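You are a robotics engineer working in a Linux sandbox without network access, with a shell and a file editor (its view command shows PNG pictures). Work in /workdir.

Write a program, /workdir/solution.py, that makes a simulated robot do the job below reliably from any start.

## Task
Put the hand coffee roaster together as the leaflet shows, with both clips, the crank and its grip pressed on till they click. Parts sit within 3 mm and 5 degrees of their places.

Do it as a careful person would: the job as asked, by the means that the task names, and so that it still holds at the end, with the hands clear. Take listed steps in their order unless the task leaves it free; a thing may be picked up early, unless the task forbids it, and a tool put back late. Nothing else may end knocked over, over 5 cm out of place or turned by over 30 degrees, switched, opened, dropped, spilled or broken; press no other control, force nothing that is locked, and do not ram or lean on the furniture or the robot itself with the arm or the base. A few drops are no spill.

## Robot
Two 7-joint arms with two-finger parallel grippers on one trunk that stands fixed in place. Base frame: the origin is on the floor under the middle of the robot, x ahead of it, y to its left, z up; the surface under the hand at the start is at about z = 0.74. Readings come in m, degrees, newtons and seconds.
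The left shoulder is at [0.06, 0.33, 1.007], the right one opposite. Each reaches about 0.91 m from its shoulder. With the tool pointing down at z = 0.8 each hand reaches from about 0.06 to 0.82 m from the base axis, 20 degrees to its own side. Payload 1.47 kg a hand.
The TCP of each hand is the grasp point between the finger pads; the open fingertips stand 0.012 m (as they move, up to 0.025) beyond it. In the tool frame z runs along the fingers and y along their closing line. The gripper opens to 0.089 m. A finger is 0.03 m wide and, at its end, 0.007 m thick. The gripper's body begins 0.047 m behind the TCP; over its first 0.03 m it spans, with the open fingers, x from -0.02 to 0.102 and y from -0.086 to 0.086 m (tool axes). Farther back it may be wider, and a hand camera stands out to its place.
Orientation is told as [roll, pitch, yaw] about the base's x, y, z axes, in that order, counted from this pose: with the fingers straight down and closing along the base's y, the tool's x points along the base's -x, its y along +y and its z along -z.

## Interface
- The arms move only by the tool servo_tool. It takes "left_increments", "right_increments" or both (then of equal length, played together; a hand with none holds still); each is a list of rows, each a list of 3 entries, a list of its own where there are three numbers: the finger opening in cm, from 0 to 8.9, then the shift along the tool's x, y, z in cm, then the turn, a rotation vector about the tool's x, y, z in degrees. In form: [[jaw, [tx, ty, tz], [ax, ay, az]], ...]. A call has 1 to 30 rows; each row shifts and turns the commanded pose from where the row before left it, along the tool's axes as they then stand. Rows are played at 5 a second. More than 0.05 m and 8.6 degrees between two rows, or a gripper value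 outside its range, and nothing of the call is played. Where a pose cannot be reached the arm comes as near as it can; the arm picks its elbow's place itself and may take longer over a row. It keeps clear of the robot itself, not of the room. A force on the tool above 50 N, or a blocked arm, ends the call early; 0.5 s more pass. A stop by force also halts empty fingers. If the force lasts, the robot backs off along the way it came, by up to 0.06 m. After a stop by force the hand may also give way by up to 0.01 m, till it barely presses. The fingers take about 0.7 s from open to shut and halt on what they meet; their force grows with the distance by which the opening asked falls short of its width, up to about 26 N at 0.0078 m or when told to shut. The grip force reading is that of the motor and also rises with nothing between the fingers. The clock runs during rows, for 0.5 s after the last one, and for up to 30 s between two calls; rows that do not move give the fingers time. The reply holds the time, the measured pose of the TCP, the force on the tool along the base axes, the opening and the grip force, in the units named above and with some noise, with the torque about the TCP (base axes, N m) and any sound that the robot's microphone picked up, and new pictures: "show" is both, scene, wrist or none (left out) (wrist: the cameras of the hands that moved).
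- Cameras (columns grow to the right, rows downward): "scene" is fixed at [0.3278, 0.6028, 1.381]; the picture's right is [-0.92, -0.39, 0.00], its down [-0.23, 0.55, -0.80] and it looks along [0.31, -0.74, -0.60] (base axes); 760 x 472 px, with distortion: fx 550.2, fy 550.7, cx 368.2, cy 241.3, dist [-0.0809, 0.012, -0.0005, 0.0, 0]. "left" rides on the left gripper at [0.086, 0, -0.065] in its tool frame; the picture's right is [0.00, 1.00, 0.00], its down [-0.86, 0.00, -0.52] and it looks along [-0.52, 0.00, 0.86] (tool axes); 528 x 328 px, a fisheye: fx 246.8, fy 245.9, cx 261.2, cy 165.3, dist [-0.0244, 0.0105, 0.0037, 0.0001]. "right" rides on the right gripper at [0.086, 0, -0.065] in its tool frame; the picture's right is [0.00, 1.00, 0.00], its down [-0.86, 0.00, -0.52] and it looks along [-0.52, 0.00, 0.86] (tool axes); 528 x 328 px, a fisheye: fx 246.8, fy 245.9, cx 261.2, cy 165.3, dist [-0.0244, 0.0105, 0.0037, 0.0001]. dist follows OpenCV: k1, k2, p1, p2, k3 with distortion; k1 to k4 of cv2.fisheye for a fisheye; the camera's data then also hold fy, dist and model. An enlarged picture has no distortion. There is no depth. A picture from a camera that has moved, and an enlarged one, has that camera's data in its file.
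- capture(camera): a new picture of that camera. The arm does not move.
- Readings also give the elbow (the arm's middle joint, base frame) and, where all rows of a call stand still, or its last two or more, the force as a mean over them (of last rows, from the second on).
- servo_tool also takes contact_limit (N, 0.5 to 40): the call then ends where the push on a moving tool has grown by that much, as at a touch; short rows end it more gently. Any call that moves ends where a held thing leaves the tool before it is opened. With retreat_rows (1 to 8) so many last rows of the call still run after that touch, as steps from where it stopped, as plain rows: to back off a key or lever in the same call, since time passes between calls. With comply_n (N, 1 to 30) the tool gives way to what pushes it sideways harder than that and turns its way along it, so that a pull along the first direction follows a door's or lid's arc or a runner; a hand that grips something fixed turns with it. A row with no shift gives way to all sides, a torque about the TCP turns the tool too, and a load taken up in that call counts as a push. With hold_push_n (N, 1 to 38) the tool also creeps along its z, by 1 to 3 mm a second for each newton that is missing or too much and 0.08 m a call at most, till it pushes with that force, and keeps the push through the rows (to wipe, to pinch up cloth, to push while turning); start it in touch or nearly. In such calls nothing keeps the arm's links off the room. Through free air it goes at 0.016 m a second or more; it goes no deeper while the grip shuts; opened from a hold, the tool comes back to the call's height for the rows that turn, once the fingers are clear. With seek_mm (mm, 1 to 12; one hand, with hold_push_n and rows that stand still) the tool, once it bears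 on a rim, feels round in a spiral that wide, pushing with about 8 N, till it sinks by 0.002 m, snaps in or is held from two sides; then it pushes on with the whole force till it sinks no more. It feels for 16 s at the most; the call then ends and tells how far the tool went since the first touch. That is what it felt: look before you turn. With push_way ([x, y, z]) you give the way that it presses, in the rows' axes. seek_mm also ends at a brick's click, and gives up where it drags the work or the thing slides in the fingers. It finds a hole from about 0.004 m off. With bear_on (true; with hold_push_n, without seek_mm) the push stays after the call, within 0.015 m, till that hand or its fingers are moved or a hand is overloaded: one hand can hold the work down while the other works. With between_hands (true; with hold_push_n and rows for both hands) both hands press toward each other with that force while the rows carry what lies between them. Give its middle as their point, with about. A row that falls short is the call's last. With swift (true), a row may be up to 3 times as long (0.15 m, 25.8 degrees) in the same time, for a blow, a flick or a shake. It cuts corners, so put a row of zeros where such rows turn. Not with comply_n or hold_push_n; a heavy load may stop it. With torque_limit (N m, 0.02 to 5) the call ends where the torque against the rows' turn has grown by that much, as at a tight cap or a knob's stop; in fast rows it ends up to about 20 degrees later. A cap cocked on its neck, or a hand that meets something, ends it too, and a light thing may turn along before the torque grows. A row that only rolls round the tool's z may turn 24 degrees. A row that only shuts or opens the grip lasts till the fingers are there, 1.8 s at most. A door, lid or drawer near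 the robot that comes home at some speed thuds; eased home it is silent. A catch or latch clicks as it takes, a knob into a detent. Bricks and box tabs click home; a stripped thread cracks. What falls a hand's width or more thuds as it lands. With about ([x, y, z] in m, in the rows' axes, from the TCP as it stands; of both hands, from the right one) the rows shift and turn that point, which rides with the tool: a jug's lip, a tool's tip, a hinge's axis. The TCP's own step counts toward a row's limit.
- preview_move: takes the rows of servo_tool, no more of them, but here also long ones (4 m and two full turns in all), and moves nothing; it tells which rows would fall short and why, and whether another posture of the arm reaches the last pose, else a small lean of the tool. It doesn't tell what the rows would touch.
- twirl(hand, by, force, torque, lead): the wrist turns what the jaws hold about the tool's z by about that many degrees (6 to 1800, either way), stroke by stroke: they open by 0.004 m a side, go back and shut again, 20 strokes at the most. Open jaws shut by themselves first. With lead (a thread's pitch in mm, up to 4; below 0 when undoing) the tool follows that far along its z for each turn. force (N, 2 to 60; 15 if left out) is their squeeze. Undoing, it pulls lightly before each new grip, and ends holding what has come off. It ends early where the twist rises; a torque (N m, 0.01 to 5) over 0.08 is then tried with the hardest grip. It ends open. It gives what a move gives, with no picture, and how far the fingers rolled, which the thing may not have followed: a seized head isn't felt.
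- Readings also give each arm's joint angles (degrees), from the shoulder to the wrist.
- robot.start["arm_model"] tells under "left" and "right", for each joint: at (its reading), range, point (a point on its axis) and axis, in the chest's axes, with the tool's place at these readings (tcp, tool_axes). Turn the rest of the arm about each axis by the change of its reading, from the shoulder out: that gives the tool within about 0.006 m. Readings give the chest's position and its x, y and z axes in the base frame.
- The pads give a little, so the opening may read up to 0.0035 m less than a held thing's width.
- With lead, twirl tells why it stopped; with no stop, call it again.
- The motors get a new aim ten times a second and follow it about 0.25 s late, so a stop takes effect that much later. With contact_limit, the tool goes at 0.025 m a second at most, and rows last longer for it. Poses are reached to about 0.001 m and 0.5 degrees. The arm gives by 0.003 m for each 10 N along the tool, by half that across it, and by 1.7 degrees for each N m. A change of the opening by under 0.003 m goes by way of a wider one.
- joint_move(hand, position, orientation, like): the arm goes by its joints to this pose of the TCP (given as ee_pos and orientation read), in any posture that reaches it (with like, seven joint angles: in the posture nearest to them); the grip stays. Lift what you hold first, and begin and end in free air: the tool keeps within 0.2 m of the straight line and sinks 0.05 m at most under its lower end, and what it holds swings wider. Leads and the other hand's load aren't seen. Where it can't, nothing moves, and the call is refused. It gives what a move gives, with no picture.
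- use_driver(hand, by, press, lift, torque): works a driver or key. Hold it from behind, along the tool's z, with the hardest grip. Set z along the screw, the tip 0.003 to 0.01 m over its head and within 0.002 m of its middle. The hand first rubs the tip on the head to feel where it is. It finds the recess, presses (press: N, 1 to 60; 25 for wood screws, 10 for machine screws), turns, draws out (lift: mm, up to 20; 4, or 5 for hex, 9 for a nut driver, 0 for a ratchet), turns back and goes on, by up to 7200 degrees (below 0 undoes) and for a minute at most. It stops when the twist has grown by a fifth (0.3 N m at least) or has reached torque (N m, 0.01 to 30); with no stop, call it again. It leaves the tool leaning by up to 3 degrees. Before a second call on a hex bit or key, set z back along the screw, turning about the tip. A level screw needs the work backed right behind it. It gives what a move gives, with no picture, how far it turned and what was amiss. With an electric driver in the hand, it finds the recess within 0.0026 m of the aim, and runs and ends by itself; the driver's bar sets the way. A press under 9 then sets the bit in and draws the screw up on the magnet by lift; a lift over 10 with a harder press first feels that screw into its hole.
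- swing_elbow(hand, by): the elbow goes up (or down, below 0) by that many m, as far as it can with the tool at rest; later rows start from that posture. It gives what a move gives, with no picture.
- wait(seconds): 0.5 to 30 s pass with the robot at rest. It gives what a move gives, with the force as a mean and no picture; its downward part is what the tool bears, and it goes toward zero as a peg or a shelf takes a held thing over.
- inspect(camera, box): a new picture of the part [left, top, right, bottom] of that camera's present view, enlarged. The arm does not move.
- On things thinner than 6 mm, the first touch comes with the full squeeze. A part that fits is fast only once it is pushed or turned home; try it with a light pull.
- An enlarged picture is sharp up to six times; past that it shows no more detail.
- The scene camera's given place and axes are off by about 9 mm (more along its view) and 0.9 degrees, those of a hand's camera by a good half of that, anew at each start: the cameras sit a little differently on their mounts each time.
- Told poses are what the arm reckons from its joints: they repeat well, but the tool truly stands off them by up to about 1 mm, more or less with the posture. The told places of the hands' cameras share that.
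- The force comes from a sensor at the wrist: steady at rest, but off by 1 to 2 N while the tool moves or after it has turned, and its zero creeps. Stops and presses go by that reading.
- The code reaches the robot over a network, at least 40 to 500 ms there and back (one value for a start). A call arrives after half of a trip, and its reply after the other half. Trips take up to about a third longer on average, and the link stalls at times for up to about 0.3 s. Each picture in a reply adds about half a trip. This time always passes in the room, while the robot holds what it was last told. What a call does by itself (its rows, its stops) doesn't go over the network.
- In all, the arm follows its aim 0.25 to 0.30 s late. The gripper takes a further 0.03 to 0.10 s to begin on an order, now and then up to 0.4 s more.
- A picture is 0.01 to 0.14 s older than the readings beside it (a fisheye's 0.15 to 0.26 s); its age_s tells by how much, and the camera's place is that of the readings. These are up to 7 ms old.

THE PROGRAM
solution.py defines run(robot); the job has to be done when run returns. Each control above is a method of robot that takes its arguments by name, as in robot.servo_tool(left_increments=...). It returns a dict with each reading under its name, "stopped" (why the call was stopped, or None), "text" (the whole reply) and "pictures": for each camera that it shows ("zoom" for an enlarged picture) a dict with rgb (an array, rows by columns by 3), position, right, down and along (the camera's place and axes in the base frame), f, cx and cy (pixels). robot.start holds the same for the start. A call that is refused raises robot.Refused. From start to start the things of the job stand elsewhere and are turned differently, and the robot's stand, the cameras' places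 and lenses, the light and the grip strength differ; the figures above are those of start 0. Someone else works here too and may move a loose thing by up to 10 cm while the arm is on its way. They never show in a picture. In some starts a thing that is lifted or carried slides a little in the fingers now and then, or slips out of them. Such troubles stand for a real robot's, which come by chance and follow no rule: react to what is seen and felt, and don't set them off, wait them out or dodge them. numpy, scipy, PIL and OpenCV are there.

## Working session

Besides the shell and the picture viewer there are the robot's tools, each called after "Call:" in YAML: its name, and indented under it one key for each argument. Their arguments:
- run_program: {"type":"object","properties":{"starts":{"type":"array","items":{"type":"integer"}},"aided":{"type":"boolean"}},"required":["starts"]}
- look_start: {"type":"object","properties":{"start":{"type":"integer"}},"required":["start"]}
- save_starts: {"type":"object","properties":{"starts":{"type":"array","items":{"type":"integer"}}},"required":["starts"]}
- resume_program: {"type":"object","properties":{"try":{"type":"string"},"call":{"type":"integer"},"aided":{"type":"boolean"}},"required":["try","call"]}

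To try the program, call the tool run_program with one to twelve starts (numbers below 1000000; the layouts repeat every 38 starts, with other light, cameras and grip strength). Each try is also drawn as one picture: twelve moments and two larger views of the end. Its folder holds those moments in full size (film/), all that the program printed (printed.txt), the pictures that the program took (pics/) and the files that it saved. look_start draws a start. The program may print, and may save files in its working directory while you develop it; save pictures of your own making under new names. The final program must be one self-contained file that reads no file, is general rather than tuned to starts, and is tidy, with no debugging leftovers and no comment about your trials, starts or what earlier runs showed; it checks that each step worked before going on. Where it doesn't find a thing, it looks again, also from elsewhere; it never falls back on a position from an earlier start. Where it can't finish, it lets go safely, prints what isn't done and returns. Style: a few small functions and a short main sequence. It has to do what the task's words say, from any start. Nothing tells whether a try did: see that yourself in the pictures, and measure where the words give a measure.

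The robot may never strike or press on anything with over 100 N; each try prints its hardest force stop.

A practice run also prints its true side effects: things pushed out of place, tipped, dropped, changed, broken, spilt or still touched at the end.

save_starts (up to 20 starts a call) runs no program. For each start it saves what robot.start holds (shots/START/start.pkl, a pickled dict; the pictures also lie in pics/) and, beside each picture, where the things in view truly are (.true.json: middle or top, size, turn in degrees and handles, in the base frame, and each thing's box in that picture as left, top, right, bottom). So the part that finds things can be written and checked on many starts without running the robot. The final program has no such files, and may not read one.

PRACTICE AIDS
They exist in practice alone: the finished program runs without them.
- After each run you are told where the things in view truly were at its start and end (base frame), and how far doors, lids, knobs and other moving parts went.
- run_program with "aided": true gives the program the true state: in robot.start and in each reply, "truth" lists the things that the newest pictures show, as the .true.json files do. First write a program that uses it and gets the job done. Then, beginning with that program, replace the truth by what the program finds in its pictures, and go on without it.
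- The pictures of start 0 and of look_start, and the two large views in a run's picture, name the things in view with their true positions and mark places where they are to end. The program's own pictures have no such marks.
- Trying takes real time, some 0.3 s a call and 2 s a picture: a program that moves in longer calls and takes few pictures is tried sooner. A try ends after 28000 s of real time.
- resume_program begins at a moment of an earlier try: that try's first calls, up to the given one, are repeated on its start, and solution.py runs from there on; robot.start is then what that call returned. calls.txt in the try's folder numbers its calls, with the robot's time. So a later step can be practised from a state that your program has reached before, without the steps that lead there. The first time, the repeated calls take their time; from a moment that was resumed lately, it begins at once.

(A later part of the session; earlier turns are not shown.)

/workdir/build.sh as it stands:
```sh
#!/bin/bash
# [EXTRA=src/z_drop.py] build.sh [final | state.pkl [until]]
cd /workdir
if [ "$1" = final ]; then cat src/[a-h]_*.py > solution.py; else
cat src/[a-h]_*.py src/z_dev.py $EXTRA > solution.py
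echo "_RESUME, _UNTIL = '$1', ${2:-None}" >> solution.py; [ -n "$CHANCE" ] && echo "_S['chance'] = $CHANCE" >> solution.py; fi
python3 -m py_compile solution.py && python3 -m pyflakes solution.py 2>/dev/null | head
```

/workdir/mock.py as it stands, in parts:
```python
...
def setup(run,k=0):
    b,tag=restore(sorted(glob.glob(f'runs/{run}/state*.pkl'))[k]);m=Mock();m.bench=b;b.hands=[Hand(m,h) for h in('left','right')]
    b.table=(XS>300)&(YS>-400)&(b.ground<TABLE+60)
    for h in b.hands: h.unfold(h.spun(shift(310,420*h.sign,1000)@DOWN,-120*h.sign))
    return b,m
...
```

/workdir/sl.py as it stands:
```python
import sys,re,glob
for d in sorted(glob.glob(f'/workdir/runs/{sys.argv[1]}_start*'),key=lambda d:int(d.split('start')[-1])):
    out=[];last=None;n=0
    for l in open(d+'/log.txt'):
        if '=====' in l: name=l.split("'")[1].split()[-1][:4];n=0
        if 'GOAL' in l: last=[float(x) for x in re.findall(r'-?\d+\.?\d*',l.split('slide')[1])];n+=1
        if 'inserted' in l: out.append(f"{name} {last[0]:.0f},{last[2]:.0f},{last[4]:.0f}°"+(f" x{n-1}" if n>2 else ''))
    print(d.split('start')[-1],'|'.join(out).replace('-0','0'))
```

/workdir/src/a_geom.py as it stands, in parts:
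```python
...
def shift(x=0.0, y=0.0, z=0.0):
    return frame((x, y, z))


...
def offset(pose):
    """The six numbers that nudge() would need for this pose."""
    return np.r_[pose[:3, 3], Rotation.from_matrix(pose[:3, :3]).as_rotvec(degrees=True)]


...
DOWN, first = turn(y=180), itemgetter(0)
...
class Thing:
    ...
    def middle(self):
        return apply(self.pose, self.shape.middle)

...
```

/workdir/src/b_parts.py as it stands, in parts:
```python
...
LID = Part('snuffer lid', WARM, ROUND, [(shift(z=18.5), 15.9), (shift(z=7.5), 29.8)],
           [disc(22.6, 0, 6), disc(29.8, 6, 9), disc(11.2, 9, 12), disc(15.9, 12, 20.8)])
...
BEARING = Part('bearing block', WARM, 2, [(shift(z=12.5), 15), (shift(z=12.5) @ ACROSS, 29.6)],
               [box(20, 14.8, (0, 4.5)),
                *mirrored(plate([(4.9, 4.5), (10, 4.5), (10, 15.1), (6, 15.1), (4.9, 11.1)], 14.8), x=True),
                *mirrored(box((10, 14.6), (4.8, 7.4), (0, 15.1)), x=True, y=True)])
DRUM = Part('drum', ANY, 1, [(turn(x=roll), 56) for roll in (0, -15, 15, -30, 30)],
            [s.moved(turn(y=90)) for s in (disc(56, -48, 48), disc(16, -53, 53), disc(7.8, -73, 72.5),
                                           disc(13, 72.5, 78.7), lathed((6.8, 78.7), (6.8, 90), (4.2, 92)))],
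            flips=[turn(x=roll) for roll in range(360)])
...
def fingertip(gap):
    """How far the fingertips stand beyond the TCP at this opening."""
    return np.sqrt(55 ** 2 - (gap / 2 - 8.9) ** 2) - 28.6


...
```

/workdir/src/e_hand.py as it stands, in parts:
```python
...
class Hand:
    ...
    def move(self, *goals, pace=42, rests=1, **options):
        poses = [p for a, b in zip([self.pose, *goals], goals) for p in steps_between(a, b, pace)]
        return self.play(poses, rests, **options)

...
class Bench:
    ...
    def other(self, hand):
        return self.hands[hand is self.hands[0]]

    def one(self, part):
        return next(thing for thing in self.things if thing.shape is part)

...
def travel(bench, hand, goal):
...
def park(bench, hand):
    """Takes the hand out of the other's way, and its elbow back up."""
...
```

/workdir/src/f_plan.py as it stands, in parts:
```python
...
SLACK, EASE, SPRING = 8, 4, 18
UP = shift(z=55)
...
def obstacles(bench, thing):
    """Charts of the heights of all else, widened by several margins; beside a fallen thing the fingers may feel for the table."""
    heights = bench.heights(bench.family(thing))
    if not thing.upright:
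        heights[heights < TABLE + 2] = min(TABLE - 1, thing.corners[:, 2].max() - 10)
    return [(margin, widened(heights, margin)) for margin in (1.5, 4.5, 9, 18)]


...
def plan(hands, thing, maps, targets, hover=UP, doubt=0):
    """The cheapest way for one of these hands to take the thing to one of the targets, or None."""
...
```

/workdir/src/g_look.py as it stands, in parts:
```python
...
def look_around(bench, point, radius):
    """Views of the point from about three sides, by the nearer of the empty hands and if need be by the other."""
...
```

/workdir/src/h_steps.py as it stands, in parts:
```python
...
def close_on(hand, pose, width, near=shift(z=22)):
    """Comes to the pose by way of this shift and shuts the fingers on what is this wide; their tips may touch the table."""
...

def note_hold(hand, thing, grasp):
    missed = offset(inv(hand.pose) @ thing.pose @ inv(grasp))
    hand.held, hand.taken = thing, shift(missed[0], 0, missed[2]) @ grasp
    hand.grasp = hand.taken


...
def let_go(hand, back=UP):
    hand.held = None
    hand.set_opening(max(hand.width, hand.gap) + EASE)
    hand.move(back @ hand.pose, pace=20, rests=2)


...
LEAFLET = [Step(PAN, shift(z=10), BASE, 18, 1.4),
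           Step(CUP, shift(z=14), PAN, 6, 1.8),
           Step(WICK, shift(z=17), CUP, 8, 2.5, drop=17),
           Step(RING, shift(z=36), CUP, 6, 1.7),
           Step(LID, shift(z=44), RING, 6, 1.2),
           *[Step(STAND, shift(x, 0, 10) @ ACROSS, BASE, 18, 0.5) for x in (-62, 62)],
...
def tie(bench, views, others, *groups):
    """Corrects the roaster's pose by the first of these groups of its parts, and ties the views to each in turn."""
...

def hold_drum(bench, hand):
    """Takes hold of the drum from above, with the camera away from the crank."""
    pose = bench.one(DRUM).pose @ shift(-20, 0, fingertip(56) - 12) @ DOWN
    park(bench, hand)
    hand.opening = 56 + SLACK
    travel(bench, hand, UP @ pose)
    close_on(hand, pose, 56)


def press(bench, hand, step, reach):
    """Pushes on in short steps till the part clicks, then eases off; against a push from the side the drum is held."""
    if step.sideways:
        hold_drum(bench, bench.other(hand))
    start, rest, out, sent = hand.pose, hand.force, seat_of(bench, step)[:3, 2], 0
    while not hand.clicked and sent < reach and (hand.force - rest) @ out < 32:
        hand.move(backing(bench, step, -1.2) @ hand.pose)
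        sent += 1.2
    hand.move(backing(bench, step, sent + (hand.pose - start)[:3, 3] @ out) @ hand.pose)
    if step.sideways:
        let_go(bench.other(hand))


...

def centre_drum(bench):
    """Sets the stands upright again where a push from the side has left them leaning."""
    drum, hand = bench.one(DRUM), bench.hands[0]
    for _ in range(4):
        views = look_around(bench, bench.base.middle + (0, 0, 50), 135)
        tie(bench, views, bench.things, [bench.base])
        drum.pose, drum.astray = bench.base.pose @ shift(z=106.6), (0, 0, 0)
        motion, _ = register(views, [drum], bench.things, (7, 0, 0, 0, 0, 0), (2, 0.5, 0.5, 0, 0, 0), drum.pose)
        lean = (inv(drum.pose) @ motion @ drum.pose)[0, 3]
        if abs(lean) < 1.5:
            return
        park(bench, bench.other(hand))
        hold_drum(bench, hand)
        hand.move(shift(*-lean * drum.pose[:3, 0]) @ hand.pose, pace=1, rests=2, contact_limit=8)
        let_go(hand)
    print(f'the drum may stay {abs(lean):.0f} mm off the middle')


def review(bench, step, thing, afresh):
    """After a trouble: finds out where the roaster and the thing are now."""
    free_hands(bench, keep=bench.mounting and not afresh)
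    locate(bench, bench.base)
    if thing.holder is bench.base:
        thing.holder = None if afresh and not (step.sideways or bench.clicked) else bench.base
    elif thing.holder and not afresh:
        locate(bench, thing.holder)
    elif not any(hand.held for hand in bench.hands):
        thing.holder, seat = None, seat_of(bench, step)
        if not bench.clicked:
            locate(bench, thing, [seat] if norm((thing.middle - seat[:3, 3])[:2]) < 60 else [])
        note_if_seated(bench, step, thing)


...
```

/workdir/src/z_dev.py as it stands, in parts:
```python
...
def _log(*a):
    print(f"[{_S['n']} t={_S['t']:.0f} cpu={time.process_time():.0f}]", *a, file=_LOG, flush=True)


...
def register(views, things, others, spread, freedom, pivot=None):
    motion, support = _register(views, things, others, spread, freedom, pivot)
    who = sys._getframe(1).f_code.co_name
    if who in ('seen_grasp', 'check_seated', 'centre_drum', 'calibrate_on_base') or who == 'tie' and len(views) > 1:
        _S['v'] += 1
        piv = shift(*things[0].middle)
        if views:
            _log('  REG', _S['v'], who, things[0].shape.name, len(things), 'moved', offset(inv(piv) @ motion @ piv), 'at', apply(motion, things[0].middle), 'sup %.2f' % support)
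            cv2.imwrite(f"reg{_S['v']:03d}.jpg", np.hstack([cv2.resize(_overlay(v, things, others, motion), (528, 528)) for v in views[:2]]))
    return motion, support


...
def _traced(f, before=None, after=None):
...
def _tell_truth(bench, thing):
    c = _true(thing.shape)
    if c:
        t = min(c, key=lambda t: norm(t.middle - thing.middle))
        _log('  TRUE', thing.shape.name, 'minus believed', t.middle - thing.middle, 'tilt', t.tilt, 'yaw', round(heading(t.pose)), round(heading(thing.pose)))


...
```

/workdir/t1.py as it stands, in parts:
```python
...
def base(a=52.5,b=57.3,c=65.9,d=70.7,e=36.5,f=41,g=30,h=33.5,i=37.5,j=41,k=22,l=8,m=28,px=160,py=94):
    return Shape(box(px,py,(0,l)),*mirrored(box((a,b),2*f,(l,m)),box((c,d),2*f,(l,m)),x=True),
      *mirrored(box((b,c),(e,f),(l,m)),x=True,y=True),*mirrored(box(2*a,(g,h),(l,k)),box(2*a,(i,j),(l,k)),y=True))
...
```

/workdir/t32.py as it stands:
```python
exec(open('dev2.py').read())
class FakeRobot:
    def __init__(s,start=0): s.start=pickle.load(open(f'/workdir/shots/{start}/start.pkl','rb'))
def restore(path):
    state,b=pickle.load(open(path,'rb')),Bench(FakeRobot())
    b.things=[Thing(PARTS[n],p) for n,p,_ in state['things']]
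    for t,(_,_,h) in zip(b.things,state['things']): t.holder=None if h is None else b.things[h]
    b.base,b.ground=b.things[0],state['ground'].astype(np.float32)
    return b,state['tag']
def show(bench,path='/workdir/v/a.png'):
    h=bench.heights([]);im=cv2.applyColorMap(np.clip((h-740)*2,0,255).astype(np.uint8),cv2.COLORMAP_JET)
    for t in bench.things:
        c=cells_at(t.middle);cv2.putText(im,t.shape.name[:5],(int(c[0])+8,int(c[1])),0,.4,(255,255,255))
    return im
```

```bash
cd /workdir && python3 - <<'E'
import re
p='src/h_steps.py';s=open(p).read()
old=s[s.index('def hold_drum'):s.index('def press(')]
s=s.replace(old,'')
s=s.replace('''def note_hold(''','''def take_hold(bench, hand, pose, width):
    """Takes hold of a part of the roaster from above."""
    park(bench, hand)
    hand.opening = width + SLACK
    travel(bench, hand, UP @ pose)
    close_on(hand, pose, width)


def note_hold(''')
s=s.replace('''        hold_drum(bench, bench.other(hand))
''','''        take_hold(bench, bench.other(hand), bench.one(DRUM).pose @ shift(-20, 0, fingertip(56) - 12) @ DOWN, 56)
''')
old=s[s.index('def centre_drum'):s.index('def review(')]
s=s.replace(old,'''def recentre(bench, part, ways, limit):
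    """Sets a part back in the middle, along these ways of the base, where later steps have pushed it aside.

    It is lifted a little for that, so that what bears it does not just lean along and spring back.
    """
    thing, seat = bench.one(part), next(step.seat for step in LEAFLET if step.part is part)
    for tries in range(5):
        views = look_around(bench, bench.base.middle + (0, 0, 50), 135)
        tie(bench, views, bench.things, [bench.base])
        thing.pose = middle = bench.base.pose @ seat
        motion, _ = register(views, [thing], bench.things, np.r_[6 * ways, 0, 0, 0], np.r_[0.5 + 1.5 * ways, 0, 0, 0], middle)
        thing.astray = (inv(middle) @ motion @ middle)[:3, 3] * ways
        thing.pose = middle @ shift(*thing.astray)
        if norm(thing.astray) < limit:
            return
        if tries == 4 or not (chosen := plan(bench.hands, thing, obstacles(bench, thing), [middle], doubt=tries)):
            return print(f'The {part.name} stays {norm(thing.astray):.0f} mm off the middle.')
        hand, back, lift = chosen.hand, middle @ inv(thing.pose), shift(z=2)
        park(bench, bench.other(hand))
        take_hold(bench, hand, chosen.pick, chosen.width)
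        for pose in np.array([lift, lift @ back, back]) @ hand.pose:
            hand.move(pose, pace=1, rests=2, contact_limit=8)
        let_go(hand)


''')
s=s.replace('''    if step.sideways:
        centre_drum(bench)
''','''    if step.sideways:
        recentre(bench, DRUM, np.array([1, 0, 0]), 1.2)
    if step.part is BEARING and step.seat[0, 3] > 0:
        recentre(bench, LID, np.array([1, 1, 0]), 2)
''')
open(p,'w').write(s)
p='src/z_dev.py';s=open(p).read()
s=s.replace("'centre_drum'","'recentre'")
s=s.replace("_RNG = ","""take_hold = _traced(take_hold, lambda b, h, p, w: _log('  TAKE_HOLD', h.side, w, p[:3, 3], p[:3, 2], 'lid', b.one(LID).astray, 'drum', b.one(DRUM).astray))
recentre = _traced(recentre, None, lambda o, b, p, *a: (_log('  CENTRED', p.name, b.one(p).astray), _tell_truth(b, b.one(p))))
_RNG = """,1)
open(p,'w').write(s)
E
cat mock.py | head -80
```

```text
# kinematic mock with stubbed vision: finds Python errors and planning dead ends
exec(open('t32.py').read())
import sys,random,traceback
class Mock:
    class Refused(Exception): pass
    def __init__(s,start=0):
        s.start=pickle.load(open(f'/workdir/shots/{start}/start.pkl','rb'));s.r=dict(s.start);s.bench=None;s.n=0
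        s.p={h:Hand(s,h).pose for h in('left','right')}
        s.noise=np.random.randint(100,110,(132,132,3)).astype(np.uint8)
    def reply(s,text=''):
        s.n+=1
        for h,p in s.p.items():
            s.r[h+'_ee_pos']=(p[:3,3]/1000).tolist();s.r[h+'_orientation']=Rotation.from_matrix((p@DOWN)[:3,:3]).as_euler('xyz',degrees=True).tolist()
        s.r['text']=text;s.r['stopped']=None;return dict(s.r)
    def servo_tool(s,**k):
        for i,h in enumerate(('left','right')):
            for jaw,t,a in k.get(h+'_increments',[]):
                assert norm(t)<5.01 and norm(a)<8.6,(t,a)
                s.p[h]=s.p[h]@nudge(np.r_[10*np.array(t),a]);s.r[h+'_finger_gap']=(jaw/100 or s.bench.hands[i].width/1000)
        who=[f.name for f in traceback.extract_stack()]
        return s.reply('snap' if 'press' in who and 'hold_drum' not in who and random.random()<(.3 if 'tap' in who else .07) else '')
    def joint_move(s,hand,position,orientation,like):
        s.p[hand]=frame(1000*np.array(position),Rotation.from_euler('xyz',orientation,degrees=True).as_matrix())@DOWN;s.r[hand+'_joint angles']=like;return s.reply()
    def inspect(s,camera,box):
        c=s.p[camera]@MOUNT
        return dict(pictures=dict(zoom=dict(rgb=s.noise,f=80,cx=66,cy=66,position=c[:3,3]/1000,right=c[:3,0],down=c[:3,1],along=c[:3,2])))
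P=0
def register(views,things,others,spread,freedom,pivot=None): return np.eye(4),(.8 if random.random()>P else .1)
def appraise(views,thing,others,reach=3,tilt=0): return (.6 if random.random()>P else .1),thing.pose
def hunt(views,shape,others,heights,allowed,centre,spread):
    A=attitudes(shape);return np.array([shift(*centre[:2])@turn(z=random.random()*360)@centred(shape,random.choice([A[0],*A]))])
def recognise(views,shape,others,poses,guesses): return .6,poses[0]
_ti=Exception.__init__
def _t(self,x): _ti(self,x);print('   T:',x)
Trouble.__init__=_t
def setup(run,k=0):
    b,tag=restore(sorted(glob.glob(f'runs/{run}/state*.pkl'))[k]);m=Mock();m.bench=b;b.hands=[Hand(m,h) for h in('left','right')]
    b.table=(XS>300)&(YS>-400)&(b.ground<TABLE+60)
    for h in b.hands: h.unfold(h.spun(shift(310,420*h.sign,1000)@DOWN,-120*h.sign))
    return b,m
if __name__=='__main__':
    P=float(sys.argv[1])
    for run in sys.argv[2:]:
        b,m=setup(run);t=time.time()
        for step in LEAFLET:
            if any(x.shape is step.part for x in b.things):
                do_step(b,step);print(step.part.name,m.n,'%.0f'%(time.time()-t),end='; ',flush=True)
        print()
```

```bash
cd /workdir && export OMP_NUM_THREADS=1 OPENBLAS_NUM_THREADS=1 && sed -i "s/'hold_drum' not in who/'take_hold' not in who/" mock.py && python3 - <<'E'
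s=open('/workdir/mock.py').read()
s=s.replace("def register(views,things,others,spread,freedom,pivot=None): return np.eye(4),","def register(views,things,others,spread,freedom,pivot=None): return shift(*np.random.normal(size=2)*2*(sys._getframe(1).f_code.co_name=='recentre')),")
s=s.replace("def setup(","_th=take_hold\ndef take_hold(b,h,p,w): print('[hold',h.side,w,offset(inv(b.base.pose)@p@DOWN).round(),']');_th(b,h,p,w)\ndef setup(")
open('/workdir/mock.py','w').write(s)
E
time python3 mock.py 0 011_start14 011_start7 011_start8 2>&1 | tail -30
```

```text
chaff pan 16 2; burner cup 32 4; wick 47 6; flame ring 62 8; snuffer lid 77 10; stand 92 12; stand 107 14; wind shield 122 16; wind shield 138 18; bearing block 153 19; [hold right 15.9 [ 5. -3. 82.  0. 10. -0.] ]
[hold right 15.9 [  -5.   -3.   82.   14.    2. -164.] ]
[hold right 15.9 [ 6. -0. 82. -1. 10. 15.] ]
bearing block 214 26; drum 228 30; clip 263 32; clip 299 33; [hold left 56 [-20.  -0. 118.  -0.  -0.  -0.] ]
crank 345 38; [hold left 56 [-19.  -0. 118.  -0.  -0.  -0.] ]
grip 378 42; 
chaff pan 16 2; burner cup 32 4; wick 47 6; flame ring 62 7; snuffer lid 77 9; stand 92 10; stand 107 11; wind shield 122 12; wind shield 139 14; bearing block 155 14; [hold right 15.9 [ 1. -2. 82. -0. 10.  0.] ]
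bearing block 188 18; drum 202 19; clip 224 20; clip 255 21; [hold left 56 [-20.  -0. 118.   0.  -0.   0.] ]
[hold left 56 [-20.  -0. 118.   0.  -0.   0.] ]
[hold right 56 [ -1.  -0. 108.   0.  -0.   0.] ]
[hold right 56 [ -1.   0. 118.   0.  -0.   0.] ]
[hold left 56 [ -2.   0. 108.   0.  -0.   0.] ]
crank 365 29; [hold left 56 [-20.  -0. 118.   0.  -0.   0.] ]
[hold left 56 [-20.  -0. 118.   0.  -0.   0.] ]
[hold right 56 [  2.   0. 108.   0.  -0.   0.] ]
[hold left 56 [  3.   0. 118.   0.  -0.   0.] ]
grip 448 34; 
chaff pan 16 1; burner cup 31 2; wick 46 4; flame ring 61 5; snuffer lid 76 7; stand 91 8; stand 106 9; wind shield 121 10; wind shield 136 11; bearing block 151 12; [hold right 15.9 [ 6. -2. 82. -0. 10.  0.] ]
bearing block 184 15; drum 199 16;    T: the clip does not click
clip 256 18; clip 277 19; [hold left 56 [-20.   0. 118.   0.  -0.   0.] ]
[hold left 56 [-20.   0. 118.   0.  -0.   0.] ]
[hold right 56 [  3.   0. 108.   0.  -0.   0.] ]
[hold left 56 [  3.   0. 114.   0.  -0.   0.] ]
[hold left 56 [ -2.   0. 108.   0.  -0.   0.] ]
[hold left 56 [ -4.   0. 114.   0.  -0.   0.] ]
crank 412 29; [hold left 56 [-21.   0. 118.   0.  -0.   0.] ]
[hold left 56 [  1.  -0. 108.   0.  -0.   0.] ]
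[hold left 56 [  3.  -0. 118.   0.  -0.   0.] ]
grip 475 35; 
real	1m51.311s
user	1m44.740s
sys	0m6.324s
```

```bash
cd /workdir && python3 sl.py 016 | cut -c1-260; grep -h TROUBLE runs/016_start*/log.txt | sed 's/.*TROUBLE//' | sed 's/[0-9]\+/N/g' | awk -F: '{print $2}' | sort | uniq -c | sort -rn | head -30
```

```text
0 pan 0,0,0°|cup 0,0,0°|wick 1,0,-2°
2 pan 2,-1,0°|cup 1,0,0°|wick 2,-1,-2°|ring 0,-1,2°|lid 1,-1,0°|stan -1,1,0°|stan -1,0,0° x2|shie 1,1,0°|shie 1,0,0°|bloc -1,0,0°|bloc 0,-2,0°|drum 0,0,0°|clip 0,0,0°|clip 1,0,-1°|cran 0,2,-1°|grip 0,0,-2°
5 pan 0,0,0°|cup 0,-1,0°|wick 0,0,0°|ring 1,-1,0°|lid 1,-1,0°|stan 1,-1,0°|stan 1,-1,-1°|shie 0,-1,0°|shie 1,1,0°|bloc 1,-1,0°|bloc -1,-1,2°|drum 1,-1,0°|clip -2,4,1°|clip 0,0,0°|cran 0,-1,0°|grip 0,0,0°
6 pan 0,0,0°|cup 0,0,0°|wick 0,0,0°|lid 2,0,0°|stan -1,-1,0°|stan -1,0,0°|shie -1,0,0°|bloc 1,0,0°|bloc -3,0,5°|drum 0,0,0°|clip 1,4,-4°|clip 1,0,-3°|cran 0,0,0°|grip 2,0,-2°
9 pan 1,-1,0°|cup 1,-1,0°|wick 0,-1,0°|ring 0,-1,0°|lid 0,-1,5°|stan 2,1,0°|stan 1,-1,0°|shie 0,-2,0° x3|shie 3,0,0°|bloc 1,0,0°|bloc 2,-1,0°|drum 1,0,0° x2|clip -1,1,0° x2|clip 1,0,-1° x3|cran 0,0,0°|grip 0,0,0°
10 pan 1,0,0°|cup 1,0,0°|wick 0,-1,0°|lid 3,-1,-10°|stan -1,0,0°|stan 0,0,0°|shie 1,-1,0°|shie 0,-1,0°|bloc 1,0,-2°|bloc 0,0,0°|drum 0,0,0°|clip 0,1,0°|clip -1,0,1° x3|cran 0,1,0°|grip 1,0,0°
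11 pan 1,0,0°|cup 0,-1,0°|ring 0,-1,2°|lid 1,-1,0°|stan 2,-1,0°|stan 0,-1,0°|shie 0,-1,0°|shie 1,0,0°|bloc -1,0,0°|bloc 0,-1,0°|drum 0,0,-1° x2|clip 0,4,0°|clip 4,3,-3°|cran -1,2,1°|grip 0,1,-2°
12 pan 0,0,0°|cup 0,-1,0°|wick 1,-1,0°|ring 0,0,0°|lid -1,4,0°|stan 2,-2,0°|stan 2,0,-1°|shie 0,0,0° x2|shie 0,-1,0° x2|bloc 0,0,-2°|bloc 0,-2,0°|drum 0,0,0°|clip -2,2,1°|clip 1,-1,0° x3|cran 0,1,0°|grip 2,-2,0°
13 pan 0,1,0°|cup 1,0,0°|wick 0,1,2° x11|ring 0,0,0°|lid 1,-2,0°|stan 0,-1,-1° x10|stan 0,0,0°|shie 1,0,0°|shie 4,4,-5° x3|bloc 0,-1,2°|bloc 2,-1,-2°|drum 0,-1,0°|clip -1,0,2°|clip 2,1,-1°|cran 0,1,0°|grip 0,0,0°
15 pan 0,0,0°|cup 1,-1,0°|wick 1,-1,0°|ring 0,0,0°|lid 2,-1,-3°|stan 0,0,0°|shie -1,0,0° x5|shie -2,2,0° x4|bloc 0,1,0°|bloc 1,-1,0°|drum 0,0,0°|clip 3,6,-2°|clip 0,0,-2°|cran 0,1,0°|grip -1,0,2°
16 pan 0,0,0°|cup 0,-1,0°|wick 0,0,0°|ring 0,0,2°|lid 0,0,0°|stan 1,0,0°|stan 0,-1,0°|shie 1,2,0° x10|bloc 1,0,-2°|bloc 0,0,0° x2|drum 0,0,0°|clip -2,1,2°|clip -2,1,0° x2|cran -1,2,1°|grip 0,1,-2°
17 pan 0,0,0°|cup 0,0,0°|wick -2,1,0°|ring 0,0,0°|lid 0,-1,0°|stan 0,-1,0°|stan -1,0,0°|shie 0,0,0°|shie 0,0,0° x2
      9  the fingers do not get at the snuffer lid
      9  the fingers do not get at the bearing block
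      9  the bearing block has slipped out of the fingers
      7  the wind shield has slipped out of the fingers
      6  the flame ring has slipped out of the fingers
      5  the stand has slipped out of the fingers
      5  the crank has slipped out of the fingers
      5  the clip has slipped out of the fingers
      4  the wick has slipped out of the fingers
      4  the grip has slipped out of the fingers
      3  the left hand does not get to its place
      3  the fingers hold N mm instead of N mm
      3  the chaff pan has slipped out of the fingers
      3  the burner cup has slipped out of the fingers
      2  the snuffer lid has slipped out of the fingers
      1  the wind shield stops N mm short of its seat
      1  the wind shield is not where it was
      1  the wind shield does not sit well
      1  the wick stops N mm short of its seat
      1  the stand stops N mm short of its seat
      1  the grip is not where it was
      1  the fingers met something on their way
      1  the fingers do not get at the crank
      1  the burner cup is not where it was
```

```bash
cd /workdir && ./build.sh final && awk 'length>120' solution.py | wc -l && awk 'length>130' solution.py | wc -l && awk 'length>140' solution.py | wc -l; python3 - <<'E'
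import ast,re,collections
s=open('/workdir/solution.py').read();t=ast.parse(s)
words=collections.Counter(re.findall(r'[A-Za-z_]\w*',s))
for n in ast.walk(t):
    if isinstance(n,(ast.FunctionDef,ast.ClassDef)) and words[n.name]<2 and not n.name.startswith('__'): print('unused',n.name)
for n in t.body:
    if isinstance(n,ast.Assign):
        for x in ast.walk(n.targets[0]):
            if isinstance(x,ast.Name) and words[x.id]<2: print('unused',x.id)
L=sorted(((n.end_lineno-n.lineno+1,n.name) for n in ast.walk(t) if isinstance(n,ast.FunctionDef)),reverse=True);print(len(L),L[:14])
E
wc solution.py; python3 -m pyflakes solution.py; which black autopep8 yapf ruff
```

```text
54
11
1
unused run
194 [(29, 'hunt'), (24, 'take_stock'), (23, 'recentre'), (23, 'calibrate_on_base'), (21, 'take'), (21, 'fit_edges'), (19, 'set_up_base'), (19, 'insert'), (18, 'watch'), (18, 'plan_swap'), (18, 'plan_shove'), (17, 'votes'), (17, 'run'), (17, 'locate')]
 1914 11938 96331 solution.py
python3.13: No module named pyflakes
which: no black in (/usr/local/sbin:/usr/local/bin:/usr/sbin:/usr/bin:/sbin:/bin)
which: no autopep8 in (/usr/local/sbin:/usr/local/bin:/usr/sbin:/usr/bin:/sbin:/bin)
which: no yapf in (/usr/local/sbin:/usr/local/bin:/usr/sbin:/usr/bin:/sbin:/bin)
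which: no ruff in (/usr/local/sbin:/usr/local/bin:/usr/sbin:/usr/bin:/sbin:/bin)
```

```bash
cd /workdir && cat > lint.py <<'E'
import ast,builtins,symtable,sys
s=open('/workdir/solution.py').read();t=ast.parse(s);top=symtable.symtable(s,'s','exec')
known={x.get_name() for x in top.get_symbols() if x.is_assigned() or x.is_imported() or x.is_namespace()}|set(dir(builtins))
def walk(tb):
    for x in tb.get_symbols():
        if x.is_global() and x.is_referenced() and x.get_name() not in known: print('undefined',tb.get_name(),x.get_name())
    for c in tb.get_children(): walk(c)
walk(top)
loads={n.id for n in ast.walk(t) if isinstance(n,ast.Name) and isinstance(n.ctx,ast.Load)}
print('unused imports',[x.get_name() for x in top.get_symbols() if x.is_imported() and x.get_name() not in loads])
for f in ast.walk(t):
    if isinstance(f,ast.FunctionDef):
        L={n.id for n in ast.walk(f) if isinstance(n,ast.Name) and isinstance(n.ctx,ast.Load)}
        S={n.id for n in ast.walk(f) if isinstance(n,ast.Name) and isinstance(n.ctx,ast.Store)}|{a.arg for a in f.args.args}
        if S-L-{'_','self'}: print('unused in',f.name,S-L-{'_','self'})
A={n.attr for n in ast.walk(t) if isinstance(n,ast.Attribute) and isinstance(n.ctx,ast.Load)}
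print('attrs never read',{n.attr for n in ast.walk(t) if isinstance(n,ast.Attribute) and isinstance(n.ctx,ast.Store)}-A)
E
python3 lint.py; rm -rf old/src_017; cp -r src old/src_017; ./build.sh
```

```text
unused imports []
attrs never read set()
```

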